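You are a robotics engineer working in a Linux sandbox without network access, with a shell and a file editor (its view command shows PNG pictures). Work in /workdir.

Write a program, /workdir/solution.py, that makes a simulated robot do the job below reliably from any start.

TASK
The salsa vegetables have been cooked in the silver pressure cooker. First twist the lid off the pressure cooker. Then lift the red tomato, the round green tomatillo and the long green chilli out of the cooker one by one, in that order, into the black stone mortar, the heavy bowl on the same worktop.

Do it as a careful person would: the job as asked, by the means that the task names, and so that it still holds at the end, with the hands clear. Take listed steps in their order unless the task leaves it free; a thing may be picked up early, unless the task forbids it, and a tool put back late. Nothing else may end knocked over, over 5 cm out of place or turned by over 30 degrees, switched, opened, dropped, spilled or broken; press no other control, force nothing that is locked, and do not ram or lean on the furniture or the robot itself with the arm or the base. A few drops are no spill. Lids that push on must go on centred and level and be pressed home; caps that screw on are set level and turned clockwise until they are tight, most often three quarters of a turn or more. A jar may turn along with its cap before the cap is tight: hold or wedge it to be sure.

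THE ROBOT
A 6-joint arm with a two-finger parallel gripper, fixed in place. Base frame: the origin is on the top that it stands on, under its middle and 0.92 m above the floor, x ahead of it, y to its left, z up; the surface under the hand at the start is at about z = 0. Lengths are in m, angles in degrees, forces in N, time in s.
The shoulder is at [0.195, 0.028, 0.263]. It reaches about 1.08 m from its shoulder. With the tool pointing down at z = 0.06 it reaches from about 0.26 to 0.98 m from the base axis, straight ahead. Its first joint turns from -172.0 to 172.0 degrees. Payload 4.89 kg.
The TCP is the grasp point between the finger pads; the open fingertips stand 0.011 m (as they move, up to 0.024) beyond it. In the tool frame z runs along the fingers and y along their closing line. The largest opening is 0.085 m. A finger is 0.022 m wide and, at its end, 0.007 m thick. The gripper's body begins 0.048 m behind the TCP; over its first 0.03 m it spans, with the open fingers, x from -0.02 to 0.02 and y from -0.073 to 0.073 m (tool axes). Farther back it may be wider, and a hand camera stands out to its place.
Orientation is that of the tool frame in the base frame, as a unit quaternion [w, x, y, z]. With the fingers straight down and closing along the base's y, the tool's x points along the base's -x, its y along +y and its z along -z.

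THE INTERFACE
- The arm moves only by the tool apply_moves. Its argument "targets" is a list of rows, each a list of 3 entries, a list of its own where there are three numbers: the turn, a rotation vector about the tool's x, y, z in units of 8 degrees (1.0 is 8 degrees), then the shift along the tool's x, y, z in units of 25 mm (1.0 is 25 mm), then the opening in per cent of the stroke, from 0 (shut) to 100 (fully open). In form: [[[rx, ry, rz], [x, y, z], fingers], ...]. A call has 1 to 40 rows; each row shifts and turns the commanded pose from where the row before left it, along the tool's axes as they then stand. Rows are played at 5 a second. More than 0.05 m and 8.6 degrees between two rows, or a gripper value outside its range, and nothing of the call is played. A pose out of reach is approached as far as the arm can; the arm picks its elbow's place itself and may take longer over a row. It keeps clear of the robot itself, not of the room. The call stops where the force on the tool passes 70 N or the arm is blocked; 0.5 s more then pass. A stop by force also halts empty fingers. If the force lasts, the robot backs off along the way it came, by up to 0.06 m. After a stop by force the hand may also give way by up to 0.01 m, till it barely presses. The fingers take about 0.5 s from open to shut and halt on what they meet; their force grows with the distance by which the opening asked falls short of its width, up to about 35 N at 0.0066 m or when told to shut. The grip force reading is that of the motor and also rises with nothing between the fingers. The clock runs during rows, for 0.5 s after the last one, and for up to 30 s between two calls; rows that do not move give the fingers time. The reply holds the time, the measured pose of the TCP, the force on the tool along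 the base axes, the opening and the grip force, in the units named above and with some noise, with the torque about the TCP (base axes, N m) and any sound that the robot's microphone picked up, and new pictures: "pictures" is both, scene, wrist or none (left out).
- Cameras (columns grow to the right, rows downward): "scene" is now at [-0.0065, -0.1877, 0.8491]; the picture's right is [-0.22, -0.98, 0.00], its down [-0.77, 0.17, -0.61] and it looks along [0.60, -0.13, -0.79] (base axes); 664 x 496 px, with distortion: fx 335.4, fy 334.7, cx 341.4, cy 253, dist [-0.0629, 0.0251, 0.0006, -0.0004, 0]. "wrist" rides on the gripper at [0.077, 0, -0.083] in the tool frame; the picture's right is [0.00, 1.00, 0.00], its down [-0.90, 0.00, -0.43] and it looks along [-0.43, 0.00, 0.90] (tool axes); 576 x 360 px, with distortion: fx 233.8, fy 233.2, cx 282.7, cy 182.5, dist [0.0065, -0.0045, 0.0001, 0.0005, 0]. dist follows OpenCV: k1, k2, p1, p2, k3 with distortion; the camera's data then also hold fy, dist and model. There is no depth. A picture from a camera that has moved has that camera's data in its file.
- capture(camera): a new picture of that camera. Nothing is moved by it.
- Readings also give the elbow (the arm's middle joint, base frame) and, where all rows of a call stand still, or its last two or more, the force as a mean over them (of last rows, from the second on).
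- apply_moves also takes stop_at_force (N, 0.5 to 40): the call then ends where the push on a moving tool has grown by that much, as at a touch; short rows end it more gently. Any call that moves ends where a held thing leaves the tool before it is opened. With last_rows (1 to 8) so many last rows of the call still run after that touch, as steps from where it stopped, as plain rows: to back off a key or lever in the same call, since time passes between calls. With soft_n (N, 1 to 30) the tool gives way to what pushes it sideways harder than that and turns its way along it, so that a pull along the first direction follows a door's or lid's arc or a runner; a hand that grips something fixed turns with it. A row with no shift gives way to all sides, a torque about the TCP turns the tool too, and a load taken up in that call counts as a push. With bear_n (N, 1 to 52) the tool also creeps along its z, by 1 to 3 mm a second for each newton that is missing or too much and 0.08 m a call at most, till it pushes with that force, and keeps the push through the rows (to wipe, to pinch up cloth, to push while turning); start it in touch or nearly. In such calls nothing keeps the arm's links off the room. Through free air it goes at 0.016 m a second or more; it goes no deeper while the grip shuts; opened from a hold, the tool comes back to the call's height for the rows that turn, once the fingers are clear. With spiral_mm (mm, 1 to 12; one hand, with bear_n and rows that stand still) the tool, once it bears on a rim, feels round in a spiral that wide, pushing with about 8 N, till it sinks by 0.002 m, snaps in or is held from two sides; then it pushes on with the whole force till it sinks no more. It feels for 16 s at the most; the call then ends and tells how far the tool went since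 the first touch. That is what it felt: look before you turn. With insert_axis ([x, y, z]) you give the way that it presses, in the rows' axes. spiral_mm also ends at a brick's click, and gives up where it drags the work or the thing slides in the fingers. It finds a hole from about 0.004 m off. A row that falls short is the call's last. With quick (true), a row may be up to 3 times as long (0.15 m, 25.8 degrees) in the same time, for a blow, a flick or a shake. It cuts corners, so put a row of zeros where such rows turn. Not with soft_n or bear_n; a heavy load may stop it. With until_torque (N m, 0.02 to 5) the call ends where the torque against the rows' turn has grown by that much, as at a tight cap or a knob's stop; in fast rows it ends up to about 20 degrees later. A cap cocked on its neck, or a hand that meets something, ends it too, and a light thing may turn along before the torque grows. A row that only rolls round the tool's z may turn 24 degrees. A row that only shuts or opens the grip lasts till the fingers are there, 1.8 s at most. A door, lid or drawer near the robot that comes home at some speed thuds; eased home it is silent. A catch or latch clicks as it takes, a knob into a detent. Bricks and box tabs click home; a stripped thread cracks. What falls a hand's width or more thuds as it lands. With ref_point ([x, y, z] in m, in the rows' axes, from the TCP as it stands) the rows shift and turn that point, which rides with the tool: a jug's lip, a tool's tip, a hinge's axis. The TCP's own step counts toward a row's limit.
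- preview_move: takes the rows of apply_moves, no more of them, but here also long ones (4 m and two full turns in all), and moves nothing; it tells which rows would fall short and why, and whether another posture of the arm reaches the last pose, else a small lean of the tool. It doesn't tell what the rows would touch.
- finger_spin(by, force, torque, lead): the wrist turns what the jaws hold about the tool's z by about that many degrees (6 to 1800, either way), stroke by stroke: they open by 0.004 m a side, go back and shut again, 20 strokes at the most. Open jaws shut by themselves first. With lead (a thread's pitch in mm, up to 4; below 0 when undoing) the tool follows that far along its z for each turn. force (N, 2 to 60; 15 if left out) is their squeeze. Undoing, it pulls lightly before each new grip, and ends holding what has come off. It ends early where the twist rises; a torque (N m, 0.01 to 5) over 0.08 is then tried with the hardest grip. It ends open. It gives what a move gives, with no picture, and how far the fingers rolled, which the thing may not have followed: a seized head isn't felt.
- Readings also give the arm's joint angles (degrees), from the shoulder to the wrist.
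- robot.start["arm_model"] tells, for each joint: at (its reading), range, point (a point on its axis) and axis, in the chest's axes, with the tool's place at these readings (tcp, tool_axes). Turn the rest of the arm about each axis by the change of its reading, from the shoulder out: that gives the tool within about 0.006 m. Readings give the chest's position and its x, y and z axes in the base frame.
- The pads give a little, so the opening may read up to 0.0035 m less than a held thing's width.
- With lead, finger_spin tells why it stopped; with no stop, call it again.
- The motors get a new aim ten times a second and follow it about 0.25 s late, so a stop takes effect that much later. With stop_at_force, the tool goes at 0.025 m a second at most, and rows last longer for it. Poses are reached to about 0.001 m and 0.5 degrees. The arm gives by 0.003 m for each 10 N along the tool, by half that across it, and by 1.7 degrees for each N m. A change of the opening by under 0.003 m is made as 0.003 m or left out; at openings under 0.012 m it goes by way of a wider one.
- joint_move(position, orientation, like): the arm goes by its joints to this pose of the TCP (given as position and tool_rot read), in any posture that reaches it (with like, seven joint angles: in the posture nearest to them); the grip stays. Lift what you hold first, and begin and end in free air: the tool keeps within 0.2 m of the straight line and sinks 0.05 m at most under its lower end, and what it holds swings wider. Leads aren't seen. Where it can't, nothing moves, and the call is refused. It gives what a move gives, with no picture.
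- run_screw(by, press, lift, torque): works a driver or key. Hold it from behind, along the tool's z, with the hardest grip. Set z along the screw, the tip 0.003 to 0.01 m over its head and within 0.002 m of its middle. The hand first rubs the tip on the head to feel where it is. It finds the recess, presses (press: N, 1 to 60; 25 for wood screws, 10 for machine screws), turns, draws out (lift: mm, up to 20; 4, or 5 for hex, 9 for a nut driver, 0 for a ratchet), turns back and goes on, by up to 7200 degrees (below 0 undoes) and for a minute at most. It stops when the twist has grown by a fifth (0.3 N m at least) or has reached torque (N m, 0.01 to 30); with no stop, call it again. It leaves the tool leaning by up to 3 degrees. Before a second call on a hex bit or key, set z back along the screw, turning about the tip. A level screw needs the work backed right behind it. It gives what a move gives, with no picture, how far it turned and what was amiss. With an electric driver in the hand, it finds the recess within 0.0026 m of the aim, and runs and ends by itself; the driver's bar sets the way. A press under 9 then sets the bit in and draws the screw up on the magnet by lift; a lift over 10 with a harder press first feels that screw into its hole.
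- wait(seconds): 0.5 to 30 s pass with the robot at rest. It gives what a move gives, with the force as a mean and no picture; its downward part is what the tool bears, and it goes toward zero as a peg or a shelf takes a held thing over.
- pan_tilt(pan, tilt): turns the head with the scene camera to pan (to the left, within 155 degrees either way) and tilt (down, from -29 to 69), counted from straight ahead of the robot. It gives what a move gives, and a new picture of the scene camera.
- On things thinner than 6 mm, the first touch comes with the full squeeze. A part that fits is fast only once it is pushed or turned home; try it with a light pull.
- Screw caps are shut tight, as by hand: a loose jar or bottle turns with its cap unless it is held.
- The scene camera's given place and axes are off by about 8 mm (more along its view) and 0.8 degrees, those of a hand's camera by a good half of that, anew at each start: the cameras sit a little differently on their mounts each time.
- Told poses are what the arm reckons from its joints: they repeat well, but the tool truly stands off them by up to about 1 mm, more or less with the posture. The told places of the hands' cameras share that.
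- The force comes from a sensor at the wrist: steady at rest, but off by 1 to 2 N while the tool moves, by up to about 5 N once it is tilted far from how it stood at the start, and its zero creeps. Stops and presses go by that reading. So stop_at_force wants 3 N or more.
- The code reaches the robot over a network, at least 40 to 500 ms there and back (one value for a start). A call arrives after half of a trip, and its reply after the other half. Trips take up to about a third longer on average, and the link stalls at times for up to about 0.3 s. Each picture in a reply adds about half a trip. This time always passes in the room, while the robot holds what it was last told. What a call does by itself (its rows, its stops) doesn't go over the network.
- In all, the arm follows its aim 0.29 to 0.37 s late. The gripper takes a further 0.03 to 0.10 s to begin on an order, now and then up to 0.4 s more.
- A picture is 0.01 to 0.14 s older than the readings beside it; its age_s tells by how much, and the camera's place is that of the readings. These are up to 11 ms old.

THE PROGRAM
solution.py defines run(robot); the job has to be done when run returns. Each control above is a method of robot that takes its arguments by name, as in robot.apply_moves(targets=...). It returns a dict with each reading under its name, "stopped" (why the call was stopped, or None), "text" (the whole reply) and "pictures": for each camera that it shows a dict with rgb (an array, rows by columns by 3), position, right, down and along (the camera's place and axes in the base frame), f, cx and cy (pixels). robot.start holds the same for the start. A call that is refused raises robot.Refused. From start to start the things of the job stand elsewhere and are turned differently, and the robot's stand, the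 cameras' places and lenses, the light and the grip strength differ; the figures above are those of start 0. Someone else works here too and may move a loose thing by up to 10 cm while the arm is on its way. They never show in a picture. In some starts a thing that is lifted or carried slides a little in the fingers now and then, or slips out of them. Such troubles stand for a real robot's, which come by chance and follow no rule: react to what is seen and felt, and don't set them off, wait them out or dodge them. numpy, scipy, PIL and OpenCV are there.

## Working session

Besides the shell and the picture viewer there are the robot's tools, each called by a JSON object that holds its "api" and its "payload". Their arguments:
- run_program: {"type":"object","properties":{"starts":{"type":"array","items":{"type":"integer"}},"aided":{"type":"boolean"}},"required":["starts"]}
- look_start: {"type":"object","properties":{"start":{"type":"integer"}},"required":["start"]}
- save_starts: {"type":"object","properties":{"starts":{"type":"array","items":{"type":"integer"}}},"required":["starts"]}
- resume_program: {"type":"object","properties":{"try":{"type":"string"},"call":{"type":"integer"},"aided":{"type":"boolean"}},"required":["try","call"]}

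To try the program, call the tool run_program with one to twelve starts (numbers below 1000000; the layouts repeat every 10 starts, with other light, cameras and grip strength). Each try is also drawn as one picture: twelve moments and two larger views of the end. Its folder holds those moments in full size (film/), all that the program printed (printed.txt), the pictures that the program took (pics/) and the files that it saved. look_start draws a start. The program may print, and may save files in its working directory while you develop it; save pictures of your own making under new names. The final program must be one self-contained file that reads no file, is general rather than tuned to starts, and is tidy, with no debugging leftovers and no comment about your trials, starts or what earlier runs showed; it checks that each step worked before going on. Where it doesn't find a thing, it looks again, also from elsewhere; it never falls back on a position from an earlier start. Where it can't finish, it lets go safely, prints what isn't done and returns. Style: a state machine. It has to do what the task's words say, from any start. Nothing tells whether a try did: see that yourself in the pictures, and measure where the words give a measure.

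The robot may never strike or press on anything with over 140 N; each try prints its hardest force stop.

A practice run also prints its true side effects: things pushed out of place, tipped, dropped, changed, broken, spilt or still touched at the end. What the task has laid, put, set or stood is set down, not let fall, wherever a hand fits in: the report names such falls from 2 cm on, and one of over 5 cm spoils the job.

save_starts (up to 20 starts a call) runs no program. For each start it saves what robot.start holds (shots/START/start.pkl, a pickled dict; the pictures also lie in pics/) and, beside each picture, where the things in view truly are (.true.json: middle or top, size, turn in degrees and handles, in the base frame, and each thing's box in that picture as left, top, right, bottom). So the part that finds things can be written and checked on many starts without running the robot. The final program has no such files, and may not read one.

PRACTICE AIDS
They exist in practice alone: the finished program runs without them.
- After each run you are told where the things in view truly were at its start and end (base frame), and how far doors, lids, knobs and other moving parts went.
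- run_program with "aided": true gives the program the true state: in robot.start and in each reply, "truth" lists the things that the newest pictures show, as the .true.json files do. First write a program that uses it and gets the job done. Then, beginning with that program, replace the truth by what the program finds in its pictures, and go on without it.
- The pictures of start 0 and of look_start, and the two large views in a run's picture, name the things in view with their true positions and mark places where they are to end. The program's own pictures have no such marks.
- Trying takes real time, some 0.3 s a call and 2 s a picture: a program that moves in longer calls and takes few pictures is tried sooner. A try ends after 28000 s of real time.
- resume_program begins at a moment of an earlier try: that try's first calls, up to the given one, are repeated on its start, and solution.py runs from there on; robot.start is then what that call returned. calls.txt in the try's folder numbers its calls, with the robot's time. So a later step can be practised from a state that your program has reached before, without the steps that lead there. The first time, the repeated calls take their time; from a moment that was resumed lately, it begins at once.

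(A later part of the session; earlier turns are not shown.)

{"api": "run_program", "payload": {"starts": [34,41,42,43,45,46,47,48,49,50,51,53], "aided": true}}

```text
start 34: the program ran to its end; ended at 347 s after 130 calls; force stops 0; side effects: none; picture: runs/080_start34/film.png
truly, at the start (base frame, m): pressure cooker middle [0.569, -0.456, 0.075], turned 45.0 degrees; lava stone mortar middle [0.828, 0.152, 0.05], turned 47.0 degrees; pressure cooker lid middle [0.565, -0.452, 0.178], turned 45.0 degrees
truly, at the end (base frame, m): pressure cooker middle [0.567, -0.455, 0.075], turned 41.0 degrees; plum tomato middle [0.846, 0.158, 0.067], turned -83.0 degrees; lava stone mortar middle [0.828, 0.152, 0.05], turned 48.0 degrees; tomatillo middle [0.798, 0.175, 0.064], turned 59.0 degrees; jalapeno chilli middle [0.801, 0.128, 0.054], turned 158.0 degrees; tortilla press lid middle [0.921, 0.044, 0.143], turned to 112.0 degrees (shut 0.0, open 112.0); stone pestle middle [0.665, 0.24, 0.052], turned 45.0 degrees; serrano chilli middle [0.977, 0.226, 0.008], turned 61.0 degrees; serrano chilli middle [1.0, 0.202, 0.008], turned 53.0 degrees; tongs middle [0.777, -0.02, 0.015], turned 135.0 degrees; tortilla press middle [1.014, -0.052, 0.025], turned 45.0 degrees
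truly, parts that move: tortilla press lid turns from 0 (shut) to 112 (open) degrees: 112 at the start, 112 to 112 on the way, 112 at the end; flour cupboard drawer slides from 0 (shut) to 390 (open) mm: 0 at the start, 0 to 0 on the way, 0 at the end
Done: the lid is off and the tomato, tomatillo and chilli are in the mortar.

start 41: the program ran to its end; ended at 342 s after 127 calls; force stops 0; side effects: none; picture: runs/080_start41/film.png
truly, at the start (base frame, m): pressure cooker middle [0.569, -0.527, 0.075], turned 45.0 degrees; lava stone mortar middle [0.808, 0.083, 0.05], turned 46.0 degrees; pressure cooker lid middle [0.565, -0.523, 0.178], turned 45.0 degrees
truly, at the end (base frame, m): pressure cooker middle [0.567, -0.528, 0.075], turned 43.0 degrees; plum tomato middle [0.83, 0.087, 0.067], turned -79.0 degrees; lava stone mortar middle [0.808, 0.083, 0.05], turned 46.0 degrees; tomatillo middle [0.78, 0.1, 0.064], turned 58.0 degrees; jalapeno chilli middle [0.78, 0.051, 0.057], turned 138.0 degrees; tortilla press lid middle [0.921, -0.026, 0.143], turned to 112.0 degrees (shut 0.0, open 112.0); stone pestle middle [0.665, 0.17, 0.052], turned 45.0 degrees; serrano chilli middle [0.977, 0.155, 0.008], turned 61.0 degrees; serrano chilli middle [1.0, 0.131, 0.008], turned 53.0 degrees; tongs middle [0.777, -0.091, 0.015], turned 135.0 degrees; tortilla press middle [1.014, -0.123, 0.025], turned 45.0 degrees
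truly, parts that move: tortilla press lid turns from 0 (shut) to 112 (open) degrees: 112 at the start, 112 to 112 on the way, 112 at the end
Done: the lid is off and the tomato, tomatillo and chilli are in the mortar.

start 42: the program ran to its end; ended at 304 s after 125 calls; force stops 0; side effects: none; picture: runs/080_start42/film.png
truly, at the start (base frame, m): pressure cooker middle [0.569, -0.527, 0.075], turned 45.0 degrees; lava stone mortar middle [0.838, 0.073, 0.05], turned -43.0 degrees; pressure cooker lid middle [0.565, -0.523, 0.178], turned 45.0 degrees
truly, at the end (base frame, m): pressure cooker middle [0.567, -0.525, 0.075], turned 40.0 degrees; plum tomato middle [0.858, 0.079, 0.067], turned -80.0 degrees; lava stone mortar middle [0.838, 0.073, 0.05], turned -43.0 degrees; tomatillo middle [0.81, 0.095, 0.064], turned 57.0 degrees; jalapeno chilli middle [0.81, 0.048, 0.057], turned 138.0 degrees; tortilla press lid middle [0.921, -0.026, 0.143], turned to 112.0 degrees (shut 0.0, open 112.0); stone pestle middle [0.665, 0.17, 0.052], turned 45.0 degrees; serrano chilli middle [0.977, 0.155, 0.008], turned 61.0 degrees; serrano chilli middle [1.0, 0.131, 0.008], turned 53.0 degrees; tongs middle [0.777, -0.091, 0.015], turned 135.0 degrees; tortilla press middle [1.014, -0.123, 0.025], turned 45.0 degrees
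truly, parts that move: tortilla press lid turns from 0 (shut) to 112 (open) degrees: 112 at the start, 112 to 112 on the way, 112 at the end
Done: the lid is off and the tomato, tomatillo and chilli are in the mortar.

start 43: the program ran to its end; ended at 1131 s after 551 calls; force stops 0; side effects: plum tomato broken; picture: runs/080_start43/film.png
truly, at the start (base frame, m): pressure cooker middle [0.534, -0.491, 0.075], turned 45.0 degrees; lava stone mortar middle [0.796, 0.118, 0.05], turned 139.0 degrees; stone pestle middle [0.629, 0.205, 0.052], turned 45.0 degrees; tortilla press lid middle [0.885, 0.009, 0.143], turned to 112.0 degrees (shut 0.0, open 112.0)
truly, at the end (base frame, m): pressure cooker middle [0.533, -0.489, 0.075], turned 40.0 degrees; plum tomato middle [0.238, -0.323, 0.022], turned 97.0 degrees; lava stone mortar middle [0.796, 0.118, 0.05], turned 139.0 degrees
truly, parts that move: tortilla press lid turns from 0 (shut) to 112 (open) degrees: 112 at the start, 112 to 112 on the way, 112 at the end
Setback in 'lay_lid_down': the load slipped out of the fingers.
Setback in 'fetch': the load slipped out of the fingers.
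Setback in 'search_worktop': the tomato is not between the fingers.
Setback in 'search_worktop': the tomato is not between the fingers.
Setback in 'search_worktop': the tomato is not between the fingers.
Setback in 'search_worktop': the tomato is not between the fingers.
Setback in 'search_worktop': the tomato is not between the fingers.
Setback in 'search_worktop': the tomato is not between the fingers.
Setback in 'search_worktop': the tomato is not between the fingers.
Setback in 'search_worktop': the tomato is not between the fingers.
Setback in 'search_worktop': the tomato is not between the fingers.
Setback in 'search_worktop': the tomato is not between the fingers.
Setback in 'search_worktop': the tomato is not between the fingers.
Setback in 'search_worktop': the tomato is not between the fingers.
Setback in 'search_worktop': the tomato is not between the fingers.
Stopped, because the step 'withdraw' keeps failing. Not done: put the tomato into the mortar, put the tomatillo into the mortar, put the chilli into the mortar.

start 45: the program ran to its end; ended at 313 s after 131 calls; force stops 0; side effects: none; picture: runs/080_start45/film.png
truly, at the start (base frame, m): pressure cooker middle [0.498, -0.456, 0.075], turned 45.0 degrees; lava stone mortar middle [0.757, 0.146, 0.05], turned 144.0 degrees; pressure cooker lid middle [0.495, -0.452, 0.178], turned 45.0 degrees
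truly, at the end (base frame, m): pressure cooker middle [0.498, -0.457, 0.075], turned 45.0 degrees; plum tomato middle [0.776, 0.152, 0.067], turned -86.0 degrees; lava stone mortar middle [0.757, 0.146, 0.05], turned 144.0 degrees; tomatillo middle [0.728, 0.169, 0.064], turned 63.0 degrees; jalapeno chilli middle [0.73, 0.131, 0.054], turned 141.0 degrees; tortilla press lid middle [0.85, 0.044, 0.143], turned to 112.0 degrees (shut 0.0, open 112.0); serrano chilli middle [0.906, 0.226, 0.008], turned 61.0 degrees; serrano chilli middle [0.929, 0.202, 0.008], turned 53.0 degrees; stone pestle middle [0.594, 0.24, 0.052], turned 45.0 degrees; tongs middle [0.707, -0.02, 0.015], turned 135.0 degrees; tortilla press middle [0.943, -0.052, 0.025], turned 45.0 degrees
truly, parts that move: tortilla press lid turns from 0 (shut) to 112 (open) degrees: 112 at the start, 112 to 112 on the way, 112 at the end
Done: the lid is off and the tomato, tomatillo and chilli are in the mortar.

start 46: the program ran to its end; ended at 347 s after 131 calls; force stops 0; side effects: none; picture: runs/080_start46/film.png
truly, at the start (base frame, m): pressure cooker middle [0.498, -0.456, 0.075], turned 45.0 degrees; lava stone mortar middle [0.761, 0.158, 0.05], turned -137.0 degrees; pressure cooker lid middle [0.495, -0.452, 0.178], turned 45.0 degrees
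truly, at the end (base frame, m): pressure cooker middle [0.496, -0.456, 0.075], turned 41.0 degrees; plum tomato middle [0.781, 0.162, 0.067], turned -83.0 degrees; lava stone mortar middle [0.761, 0.158, 0.05], turned -137.0 degrees; tomatillo middle [0.733, 0.179, 0.064], turned 61.0 degrees; jalapeno chilli middle [0.736, 0.138, 0.054], turned 149.0 degrees; tortilla press lid middle [0.85, 0.044, 0.143], turned to 112.0 degrees (shut 0.0, open 112.0); serrano chilli middle [0.906, 0.226, 0.008], turned 61.0 degrees; serrano chilli middle [0.929, 0.202, 0.008], turned 53.0 degrees; stone pestle middle [0.594, 0.24, 0.052], turned 45.0 degrees; tongs middle [0.707, -0.02, 0.015], turned 135.0 degrees; tortilla press middle [0.943, -0.052, 0.025], turned 45.0 degrees
truly, parts that move: tortilla press lid turns from 0 (shut) to 112 (open) degrees: 112 at the start, 112 to 112 on the way, 112 at the end
Done: the lid is off and the tomato, tomatillo and chilli are in the mortar.

start 47: the program ran to its end; ended at 325 s after 126 calls; force stops 0; side effects: none; picture: runs/080_start47/film.png
truly, at the start (base frame, m): pressure cooker middle [0.534, -0.491, 0.075], turned 45.0 degrees; lava stone mortar middle [0.788, 0.123, 0.05], turned 46.0 degrees; stone pestle middle [0.629, 0.205, 0.052], turned 45.0 degrees; tortilla press lid middle [0.885, 0.009, 0.143], turned to 112.0 degrees (shut 0.0, open 112.0); tongs middle [0.742, -0.056, 0.015], turned 135.0 degrees
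truly, at the end (base frame, m): pressure cooker middle [0.532, -0.492, 0.075], turned 42.0 degrees; plum tomato middle [0.808, 0.124, 0.067], turned -94.0 degrees; lava stone mortar middle [0.787, 0.123, 0.05], turned 46.0 degrees; tomatillo middle [0.76, 0.144, 0.064], turned 55.0 degrees; jalapeno chilli middle [0.757, 0.095, 0.057], turned 132.0 degrees; tortilla press lid middle [0.885, 0.009, 0.143], turned to 112.0 degrees (shut 0.0, open 112.0); serrano chilli middle [0.941, 0.19, 0.008], turned 61.0 degrees; serrano chilli middle [0.965, 0.166, 0.008], turned 53.0 degrees; stone pestle middle [0.629, 0.205, 0.052], turned 45.0 degrees; tongs middle [0.742, -0.056, 0.015], turned 135.0 degrees; tortilla press middle [0.979, -0.088, 0.025], turned 45.0 degrees
truly, parts that move: tortilla press lid turns from 0 (shut) to 112 (open) degrees: 112 at the start, 112 to 112 on the way, 112 at the end
Done: the lid is off and the tomato, tomatillo and chilli are in the mortar.

start 48: the program ran to its end; ended at 340 s after 128 calls; force stops 0; side effects: none; picture: runs/080_start48/film.png
truly, at the start (base frame, m): pressure cooker middle [0.569, -0.527, 0.075], turned 45.0 degrees; lava stone mortar middle [0.806, 0.127, 0.05], turned 45.0 degrees; pressure cooker lid middle [0.565, -0.523, 0.178], turned 45.0 degrees
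truly, at the end (base frame, m): pressure cooker middle [0.567, -0.528, 0.075], turned 44.0 degrees; plum tomato middle [0.821, 0.134, 0.067], turned -85.0 degrees; lava stone mortar middle [0.806, 0.127, 0.05], turned 45.0 degrees; tomatillo middle [0.776, 0.152, 0.064], turned 54.0 degrees; jalapeno chilli middle [0.779, 0.111, 0.054], turned 146.0 degrees; tortilla press lid middle [0.921, -0.026, 0.143], turned to 112.0 degrees (shut 0.0, open 112.0); stone pestle middle [0.665, 0.17, 0.052], turned 45.0 degrees; serrano chilli middle [0.977, 0.155, 0.008], turned 61.0 degrees; serrano chilli middle [1.0, 0.131, 0.008], turned 53.0 degrees; tongs middle [0.777, -0.091, 0.015], turned 135.0 degrees; clay casserole middle [0.725, 0.357, 0.022], turned 135.0 degrees
truly, parts that move: tortilla press lid turns from 0 (shut) to 112 (open) degrees: 112 at the start, 112 to 112 on the way, 112 at the end
Done: the lid is off and the tomato, tomatillo and chilli are in the mortar.

start 49: the program ran to its end; ended at 322 s after 126 calls; force stops 0; side effects: none; picture: runs/080_start49/film.png
truly, at the start (base frame, m): pressure cooker middle [0.534, -0.491, 0.075], turned 45.0 degrees; lava stone mortar middle [0.796, 0.107, 0.05], turned -42.0 degrees; pressure cooker lid middle [0.53, -0.488, 0.178], turned 45.0 degrees
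truly, at the end (base frame, m): pressure cooker middle [0.533, -0.493, 0.075], turned 45.0 degrees; plum tomato middle [0.814, 0.114, 0.067], turned -77.0 degrees; lava stone mortar middle [0.796, 0.107, 0.05], turned -42.0 degrees; tomatillo middle [0.767, 0.128, 0.064], turned 58.0 degrees; jalapeno chilli middle [0.765, 0.082, 0.057], turned 129.0 degrees; tortilla press lid middle [0.885, 0.009, 0.143], turned to 112.0 degrees (shut 0.0, open 112.0); serrano chilli middle [0.941, 0.191, 0.008], turned 61.0 degrees; serrano chilli middle [0.964, 0.167, 0.008], turned 53.0 degrees; stone pestle middle [0.629, 0.205, 0.052], turned 45.0 degrees; tongs middle [0.742, -0.056, 0.015], turned 135.0 degrees; tortilla press middle [0.979, -0.088, 0.025], turned 45.0 degrees
truly, parts that move: tortilla press lid turns from 0 (shut) to 112 (open) degrees: 112 at the start, 112 to 112 on the way, 112 at the end
Done: the lid is off and the tomato, tomatillo and chilli are in the mortar.

start 50: the program ran to its end; ended at 338 s after 133 calls; force stops 0; side effects: none; picture: runs/080_start50/film.png
truly, at the start (base frame, m): pressure cooker middle [0.534, -0.491, 0.075], turned 45.0 degrees; lava stone mortar middle [0.793, 0.122, 0.05], turned -45.0 degrees; pressure cooker lid middle [0.53, -0.488, 0.178], turned 45.0 degrees
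truly, at the end (base frame, m): pressure cooker middle [0.532, -0.493, 0.075], turned 45.0 degrees; plum tomato middle [0.81, 0.123, 0.067], turned -95.0 degrees; lava stone mortar middle [0.793, 0.122, 0.05], turned -45.0 degrees; tomatillo middle [0.764, 0.146, 0.064], turned 51.0 degrees; jalapeno chilli middle [0.765, 0.103, 0.054], turned 142.0 degrees; tortilla press lid middle [0.885, 0.009, 0.143], turned to 112.0 degrees (shut 0.0, open 112.0); serrano chilli middle [0.941, 0.191, 0.008], turned 61.0 degrees; serrano chilli middle [0.964, 0.167, 0.008], turned 53.0 degrees; stone pestle middle [0.629, 0.205, 0.052], turned 45.0 degrees; tongs middle [0.742, -0.056, 0.015], turned 135.0 degrees; tortilla press middle [0.979, -0.088, 0.025], turned 45.0 degrees
truly, parts that move: tortilla press lid turns from 0 (shut) to 112 (open) degrees: 112 at the start, 112 to 112 on the way, 112 at the end
Done: the lid is off and the tomato, tomatillo and chilli are in the mortar.

start 51: the program ran to its end; ended at 334 s after 125 calls; force stops 0; side effects: none; picture: runs/080_start51/film.png
truly, at the start (base frame, m): pressure cooker middle [0.569, -0.527, 0.075], turned 45.0 degrees; lava stone mortar middle [0.808, 0.083, 0.05], turned 46.0 degrees; pressure cooker lid middle [0.565, -0.523, 0.178], turned 45.0 degrees
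truly, at the end (base frame, m): pressure cooker middle [0.566, -0.527, 0.075], turned 42.0 degrees; plum tomato middle [0.825, 0.085, 0.067], turned -82.0 degrees; lava stone mortar middle [0.808, 0.083, 0.05], turned 46.0 degrees; tomatillo middle [0.777, 0.105, 0.064], turned 42.0 degrees; jalapeno chilli middle [0.781, 0.066, 0.054], turned 142.0 degrees; tortilla press lid middle [0.921, -0.026, 0.143], turned to 112.0 degrees (shut 0.0, open 112.0); stone pestle middle [0.665, 0.17, 0.052], turned 45.0 degrees; serrano chilli middle [0.977, 0.155, 0.008], turned 61.0 degrees; serrano chilli middle [1.0, 0.131, 0.008], turned 53.0 degrees; tongs middle [0.777, -0.091, 0.015], turned 135.0 degrees; tortilla press middle [1.014, -0.123, 0.025], turned 45.0 degrees
truly, parts that move: tortilla press lid turns from 0 (shut) to 112 (open) degrees: 112 at the start, 112 to 112 on the way, 112 at the end
Done: the lid is off and the tomato, tomatillo and chilli are in the mortar.

start 53: the program ran to its end; ended at 343 s after 134 calls; force stops 0; side effects: none; picture: runs/080_start53/film.png
truly, at the start (base frame, m): pressure cooker middle [0.534, -0.491, 0.075], turned 45.0 degrees; lava stone mortar middle [0.795, 0.118, 0.05], turned 139.0 degrees; pressure cooker lid middle [0.53, -0.488, 0.178], turned 45.0 degrees
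truly, at the end (base frame, m): pressure cooker middle [0.531, -0.491, 0.075], turned 40.0 degrees; plum tomato middle [0.812, 0.12, 0.067], turned -97.0 degrees; lava stone mortar middle [0.795, 0.118, 0.05], turned 139.0 degrees; tomatillo middle [0.768, 0.14, 0.064], turned 68.0 degrees; jalapeno chilli middle [0.766, 0.101, 0.054], turned 137.0 degrees; tortilla press lid middle [0.885, 0.009, 0.143], turned to 112.0 degrees (shut 0.0, open 112.0); serrano chilli middle [0.941, 0.191, 0.008], turned 61.0 degrees; serrano chilli middle [0.964, 0.167, 0.008], turned 53.0 degrees; stone pestle middle [0.629, 0.205, 0.052], turned 45.0 degrees; tongs middle [0.742, -0.056, 0.015], turned 135.0 degrees; tortilla press middle [0.979, -0.088, 0.025], turned 45.0 degrees
truly, parts that move: tortilla press lid turns from 0 (shut) to 112 (open) degrees: 112 at the start, 112 to 112 on the way, 112 at the end
Done: the lid is off and the tomato, tomatillo and chilli are in the mortar.
```

```bash
cd /workdir; ls runs | tail -20; wc -l src/*.py; cat runs/080_start43/printed.txt | tail -40
```

```text
072_start34
073_start34
074_start34
075_start34
076_start34
077_start34
078_start34
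079_start34
080_start34
080_start41
080_start42
080_start43
080_start45
080_start46
080_start47
080_start48
080_start49
080_start50
080_start51
080_start53
  225 src/00_head.py
  151 src/10_arm.py
  138 src/20_eye.py
  251 src/30_find.py
  190 src/40_plan.py
  460 src/50_job.py
 1415 total
Setback in 'lay_lid_down': the load slipped out of the fingers.
Setback in 'fetch': the load slipped out of the fingers.
Setback in 'search_worktop': the tomato is not between the fingers.
Setback in 'search_worktop': the tomato is not between the fingers.
Setback in 'search_worktop': the tomato is not between the fingers.
Setback in 'search_worktop': the tomato is not between the fingers.
Setback in 'search_worktop': the tomato is not between the fingers.
Setback in 'search_worktop': the tomato is not between the fingers.
Setback in 'search_worktop': the tomato is not between the fingers.
Setback in 'search_worktop': the tomato is not between the fingers.
Setback in 'search_worktop': the tomato is not between the fingers.
Setback in 'search_worktop': the tomato is not between the fingers.
Setback in 'search_worktop': the tomato is not between the fingers.
Setback in 'search_worktop': the tomato is not between the fingers.
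Setback in 'search_worktop': the tomato is not between the fingers.
Stopped, because the step 'withdraw' keeps failing. Not done: put the tomato into the mortar, put the tomatillo into the mortar, put the chilli into the mortar.
```

```bash
cd /workdir; cat src/00_head.py src/10_arm.py
```

```text
"""Twist the lid off the pressure cooker and move the three vegetables into the mortar.

The hand camera is calibrated on the worktop's grain and then measures everything. The lid
sits tighter on the pot than the pot on the worktop, so the fingers first work the lid's
handle against the pot's handle, then bear on the lid's middle and turn it the rest of the way.
Lengths are in metres, angles in degrees and forces in newtons, all in the robot's base frame,
whose z = 0 is the worktop.
"""
from collections import Counter
from dataclasses import dataclass
from itertools import combinations

import cv2
import numpy as np
from scipy import ndimage
from scipy.optimize import least_squares, minimize
from scipy.spatial.transform import Rotation

BASE, UP = np.zeros(3), np.array([0.0, 0.0, 1.0])

# The cooker. A wall is a list of (radius, height) up a vessel's inside, from floor to rim.
POT_WALL = ((0.100, 0.006), (0.100, 0.150))
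POT_RADIUS, POT_FLOOR, POT_RIM = 0.105, POT_WALL[0][1], POT_WALL[-1][1]
LID_RADIUS, LID_EDGE = 0.111, 0.160
KNOB_MIDDLE, KNOB_TOP, KNOB_WIDTH = 0.192, 0.206, 0.028
HANDLE_WIDTH, HANDLE_THICKNESS, HANDLE_END = 0.028, 0.018, 0.25
LID_HANDLE_Z, POT_HANDLE_Z = 0.168, 0.128
LID_WEIGHT, RESTING_KNOB = 6.0, KNOB_TOP - POT_RIM

# Opening it: where the handles are pinched and how far the hand then leans, the TCP's height
# with spread fingers on the dome, the hand's yaw from the lid's handle that keeps the fingers
# off the valve, and the angle between the handles at which the bayonet lets go.
PINCH_RADIUS, PINCH_ROLLS = 0.14, range(22, 53, 2)
ON_DOME_Z, CLEAR_OF_VALVE = 0.188, 30.0
RELEASE_GAP = 36.0

# The mortar.
MORTAR_WALL = ((0.050, 0.044), (0.068, 0.064), (0.078, 0.100))
MORTAR_RADIUS, MORTAR_FLOOR, MORTAR_RIM = 0.100, MORTAR_WALL[0][1], MORTAR_WALL[-1][1]

# The hand: its widest opening, its camera's place in it and how far from the base it gets.
STROKE, CAMERA_AT, REACH = 0.085, np.array([0.077, 0.0, -0.083]), 1.0

# The full squeeze of the strongest jaws, and the squeeze below which the jaws hold nothing.
STRONG_GRIP, SLACK_GRIP = 44.0, 0.8

# Heights of the camera for close and wide views, and of the TCP when empty and when loaded.
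CLOSE_VIEW, WIDE_VIEW = 0.45, 0.57
TRAVEL_Z, CARRY_Z = 0.33, 0.26

# The least merit of a grasp in the pot; with less, the vegetable is first raked off the wall.
SURE_GRASP = 0.0025


@dataclass(frozen=True)
class Kind:
    """A vegetable's size, the range of its hue (0 is pure green, 120 pure red) and its grip.

    `bites` are the usual and the greatest share of its width by which the jaws are sent under it.
    `squeezes` are the one that is enough to lift it and the one at which it is about to slip.
    With each at its `berth`, beyond and to the left of the mortar's middle, all three fit in.
    """
    name: str
    length: float
    width: float
    height: float
    hues: tuple
    bites: tuple
    squeezes: tuple
    berth: tuple


VEGETABLES = (
    Kind("tomato", 0.072, 0.048, 0.046, (92, 130), (0.056, 0.097), (2.6, 0.9), (0.024, 0.0)),
    Kind("tomatillo", 0.046, 0.046, 0.040, (24, 56), (0.096, 0.26), (5.0, 3.0), (-0.022, 0.031)),
    Kind("chilli", 0.078, 0.024, 0.025, (-25, 24), (0.138, 0.40), (5.0, 3.0), (-0.032, -0.020)),
)


class Setback(Exception):
    """A step did not go as planned; the hand withdraws and looks again."""


class CannotFinish(Exception):
    """There is no safe way to go on."""


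# ---------------------------------------------------------------- geometry

def wrap(angle):
    return (angle + 180.0) % 360.0 - 180.0


def heading(angle):
    """Level unit vector(s) at this angle from the base's x."""
    a = np.radians(angle)
    return np.stack([np.cos(a), np.sin(a), np.zeros_like(a)], axis=-1)


def bearing(vector):
    return float(np.degrees(np.arctan2(vector[1], vector[0])))


def level(point, z=0.0):
    return np.array([point[0], point[1], z])


def apart(points, centre):
    """Distance(s) as seen from above."""
    return np.linalg.norm(points[..., :2] - centre[:2], axis=-1)


def turn(rotvec):
    return Rotation.from_rotvec(rotvec, degrees=True).as_matrix()


def hand_down(yaw, pitch=0.0, roll=0.0):
    """Fingers down with the camera behind them as seen along `yaw`.

    `pitch` leans the wrist forwards along `yaw` and `roll` leans it to the left.
    """
    upright = turn(yaw * UP) @ np.diag([-1.0, 1.0, -1.0])
    return upright @ turn([0.0, pitch, 0.0]) @ turn([roll, 0.0, 0.0])


def lean_and_yaw(rot):
    """Split an orientation into a lean (rotation vector) and the yaw of an upright hand."""
    axis = np.cross(-UP, rot[:, 2])
    angle = np.degrees(np.arctan2(np.linalg.norm(axis), -rot[2, 2]))
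    lean = axis / max(np.linalg.norm(axis), 1e-9) * angle
    return lean, bearing(-(turn(-lean) @ rot)[:, 0])


def corners(lower, upper):
    """The eight corners of a solid between two rectangles, each (x0, x1, y0, y1, z)."""
    return np.array([[x, y, z] for x0, x1, y0, y1, z in (lower, upper)
                     for x in (x0, x1) for y in (y0, y1)])


def box(x0, x1, half_y, z0, z1):
    return corners((x0, x1, -half_y, half_y, z0), (x0, x1, -half_y, half_y, z1))


def fingertip_reach(opening):
    """How far the fingertips stand beyond the TCP: the linkage swings them on an arc."""
    return 0.024 - 0.057 * (0.9954 - np.sqrt(1.0 - (opening / 0.114 - 0.096) ** 2))


def finger_parts(opening):
    """Both fingers with their linkage and the palm, as convex parts in the tool frame."""
    half, tip = opening / 2, fingertip_reach(opening)
    elbow_z = np.interp(opening, [0.0, STROKE], [-0.062, -0.090])
    finger = [
        corners((-0.011, 0.011, half, half + 0.007, tip),
                (-0.011, 0.011, half, half + 0.008, tip - 0.007)),
        corners((-0.011, 0.011, half, half + 0.0135, tip - 0.007),
                (-0.011, 0.011, half, half + 0.0135, tip - 0.038)),
        corners((-0.015, 0.015, half, half + 0.015, tip - 0.038),
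                (-0.015, 0.015, half, half + 0.032, tip - 0.045)),
        corners((-0.009, 0.009, half + 0.018, half + 0.032, tip - 0.045),
                (-0.009, 0.009, 0.055, 0.071, elbow_z)),
        corners((-0.018, 0.018, half, half + 0.014, tip - 0.042),
                (-0.020, 0.020, 0.006, 0.020, -0.085)),
    ]
    palm = corners((-0.012, 0.012, -0.020, 0.020, -0.048), (-0.020, 0.020, -0.044, 0.044, -0.090))
    return finger + [part * [1, -1, 1] for part in finger] + [palm]


def hand_points(opening):
    """Points along the edges of the whole hand, with its body and camera, in the tool frame."""
    parts = finger_parts(opening) + [box(0.0, 0.099, 0.014, -0.082, -0.120),
                                     box(-0.055, 0.0, 0.020, -0.087, -0.124),
                                     box(-0.030, 0.030, 0.035, -0.090, -0.220)]
    edges = [(i, i | bit) for i in range(8) for bit in (1, 2, 4) if not i & bit]
    points = [np.linspace(part[i], part[j], 2 + int(np.linalg.norm(part[j] - part[i]) / 0.008))
              for part in parts for i, j in edges]
    return np.unique(np.vstack(points).round(4), axis=0)


# An obstacle is a function that gives the distance of points from it, below zero inside it.

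def vessel(centre, wall):
    """A round vessel as met from within."""
    def gap(points):
        r, z = apart(points, centre), points[..., 2]
        sides = [((r0 - r) * (z1 - z0) + (z - z0) * (r1 - r0)) / np.hypot(r1 - r0, z1 - z0)
                 for (r0, z0), (r1, z1) in zip(wall, wall[1:])]
        return np.maximum(np.min(sides, axis=0), z - wall[-1][1])
    return gap


def drum(centre, radius, top):
    return lambda points: np.maximum(apart(points, centre) - radius, points[..., 2] - top)


def rod(middle, angle, length, radius):
    """A level bar with round ends."""
    def gap(points):
        offset, half = points - middle, max(length / 2 - radius, 0.0)
        along = np.clip(offset @ heading(angle), -half, half)
        return np.linalg.norm(offset - along[..., None] * heading(angle), axis=-1) - radius
    return gap


def handle(root, angle):
    return rod(root + HANDLE_END / 2 * heading(angle), angle, HANDLE_END + 0.01, HANDLE_WIDTH / 2)


def clearance(points, obstacles):
    """The least distance of each set of points from any obstacle."""
    return np.min([gap(points).min(axis=-1) for gap in obstacles], axis=0)


@dataclass
class Piece:
    """A vegetable as it lies: its middle and the direction of its length."""
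    kind: Kind
    centre: np.ndarray
    angle: float

    @property
    def obstacle(self):
        return rod(self.centre, self.angle, self.kind.length, self.kind.width / 2)


# ---------------------------------------------------------------- the arm

class Kinematics:
    """Joint angles for a pose, from the robot's own description of its arm."""

    def __init__(self, start):
        model = start["arm_model"]
        chest, axes = np.array(start["chest position"]), np.array(start["chest axes"]).T
        self.used = [i for i, axis in enumerate(model["axis"]) if np.linalg.norm(axis) > 0.5]
        self.home = np.array(model["at"])[self.used]
        self.range = np.array(model["range"])[self.used]
        self.points = np.array(model["point"])[self.used] @ axes.T + chest
        self.axes = np.array(model["axis"])[self.used] @ axes.T
        self.tcp = axes @ model["tcp"] + chest
        self.tool = axes @ np.array(model["tool_axes"]).T

    def forward(self, joints):
        rot, shift, lines = np.eye(3), np.zeros(3), []
        steps = turn(self.axes * (joints - self.home)[:, None])
        for point, axis, step in zip(self.points, self.axes, steps):
            lines.append((rot @ point + shift, rot @ axis))
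            rot, shift = rot @ step, shift + rot @ (point - step @ point)
        tcp = rot @ self.tcp + shift
        points, axes = np.array(lines).transpose(1, 0, 2)
        return tcp, rot @ self.tool, np.hstack([np.cross(axes, tcp - points), axes]).T

    def solve(self, position, rot):
        """Joint angles in the arm's starting posture, or None if a joint would near its end."""
        joints = self.home.copy()
        joints[0] += wrap(bearing(position - self.points[0]) - bearing(self.tcp - self.points[0]))
        joints[-1] += wrap(joints[0] - self.home[0]
                           - lean_and_yaw(rot)[1] + lean_and_yaw(self.tool)[1])
        for _ in range(40):
            tcp, tool, jacobian = self.forward(joints)
            error = np.r_[position - tcp, Rotation.from_matrix(rot @ tool.T).as_rotvec()]
            if np.abs(error).max() < 3e-4:
                joints[-1] = wrap(joints[-1])
                margin = np.array([5, 5, 12, 5, 5, 3])
                inside = (joints > self.range[:, 0] + margin) & (joints < self.range[:, 1] - margin)
                return joints if inside.all() else None
            step = np.linalg.solve(jacobian.T @ jacobian + 1e-5 * np.eye(6), jacobian.T @ error)
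            joints += np.degrees(step) / max(1.0, np.abs(step).max() / 0.3)
        return None


class Arm:
    """Absolute moves on top of the robot's relative rows."""

    def __init__(self, robot):
        self.robot = robot
        self.kinematics = Kinematics(robot.start)
        self.reading = robot.start
        self.aim = self.position, self.rot
        self.grip = 100.0

    @property
    def position(self):
        return np.array(self.reading["position"], float)

    @property
    def rot(self):
        w, x, y, z = self.reading["tool_rot"]
        return Rotation.from_quat([x, y, z, w]).as_matrix()

    @property
    def force(self):
        return np.array(self.reading["ft_force"], float)

    @property
    def width(self):
        return float(self.reading["width"])

    @property
    def squeeze(self):
        return float(self.reading["grip_force"])

    def reaches(self, position, rot):
        return self.kinematics.solve(position, rot) is not None

    def follow(self, poses, pressing=False, **options):
        """Play poses as rows. Returns why the robot stopped early, or None.

        The rows count from the commanded pose, which is kept in `aim`. It is taken from the
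        readings again wherever the two part, unless the hand is knowingly pressing on something.
        """
        for first in range(0, len(poses), 40):
            rows, (position, rot) = [], self.aim
            for goal, goal_rot in poses[first:first + 40]:
                spin = Rotation.from_matrix(rot.T @ goal_rot).as_rotvec(degrees=True)
                rows.append([(spin / 8.0).tolist(), (rot.T @ (goal - position) / 0.025).tolist(),
                             self.grip])
                position, rot = goal, goal_rot
            self.reading = self.robot.apply_moves(targets=rows, **options)
            stopped = self.reading["stopped"]
            askew = np.degrees(Rotation.from_matrix(rot.T @ self.rot).magnitude())
            astray = np.linalg.norm(position - self.position) > 0.002 or askew > 1.0
            if stopped or (astray and not pressing):
                position, rot = self.position, self.rot
            self.aim = position, rot
            if stopped:
                return stopped
        return None

    def line(self, goal, goal_rot=None, step=0.03, spin=7.5):
        """Poses along a straight line, turning the way round that the last joint allows."""
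        position, rot = self.aim
        goal = np.array(goal, float)
        goal_rot = rot if goal_rot is None else goal_rot
        (lean, yaw), (goal_lean, goal_yaw) = lean_and_yaw(rot), lean_and_yaw(goal_rot)
        swing = wrap(goal_yaw - yaw)
        joints = self.kinematics.solve(goal, goal_rot) if abs(swing) > 3.0 else None
        if joints is not None:
            change = joints - np.array(self.reading["joint angles"])[self.kinematics.used]
            swing += 360.0 * round((change[0] - change[-1] - swing) / 360.0)
        count = int(np.ceil(max(np.linalg.norm(goal - position) / step, 1.0,
                                (abs(swing) + np.linalg.norm(goal_lean - lean)) / spin)))
        return [(position + (goal - position) * k,
                 turn(lean + (goal_lean - lean) * k) @ hand_down(yaw + swing * k))
                for k in np.arange(1, count + 1) / count]

    def move(self, goal, goal_rot=None, step=0.03, spin=7.5):
        """Go through free air and check the arrival."""
        goal_rot = self.aim[1] if goal_rot is None else goal_rot
        for _ in range(3):
            poses = self.line(goal, goal_rot, step, spin)
            stopped = self.follow(poses + poses[-1:])
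            if stopped and "left the tool" not in stopped:
                raise Setback("the hand was stopped on its way")
            if not stopped and np.linalg.norm(self.aim[0] - goal) < 1e-6:
                return
        if np.linalg.norm(self.position - goal) > 0.005:
            raise Setback("the hand did not get where it was sent")

    def feel(self, goal, force, step=0.003):
        """Go slowly towards `goal`; True if something was touched on the way."""
        return self.follow(self.line(goal, step=step), stop_at_force=force) is not None

    def rise(self, z, step=0.03):
        if self.aim[0][2] < z - 0.002:
            self.move(level(self.aim[0], z), step=step)

    def set_fingers(self, opening, rows=2, pressing=False):
        self.grip = float(np.clip(100.0 * opening / STROKE, 0.0, 100.0))
        self.follow([self.aim] * rows, pressing=pressing)

    def rest(self):
        """The force on the tool, as a mean while it stands still."""
        self.reading = self.robot.wait(seconds=0.5)
        return self.force
```

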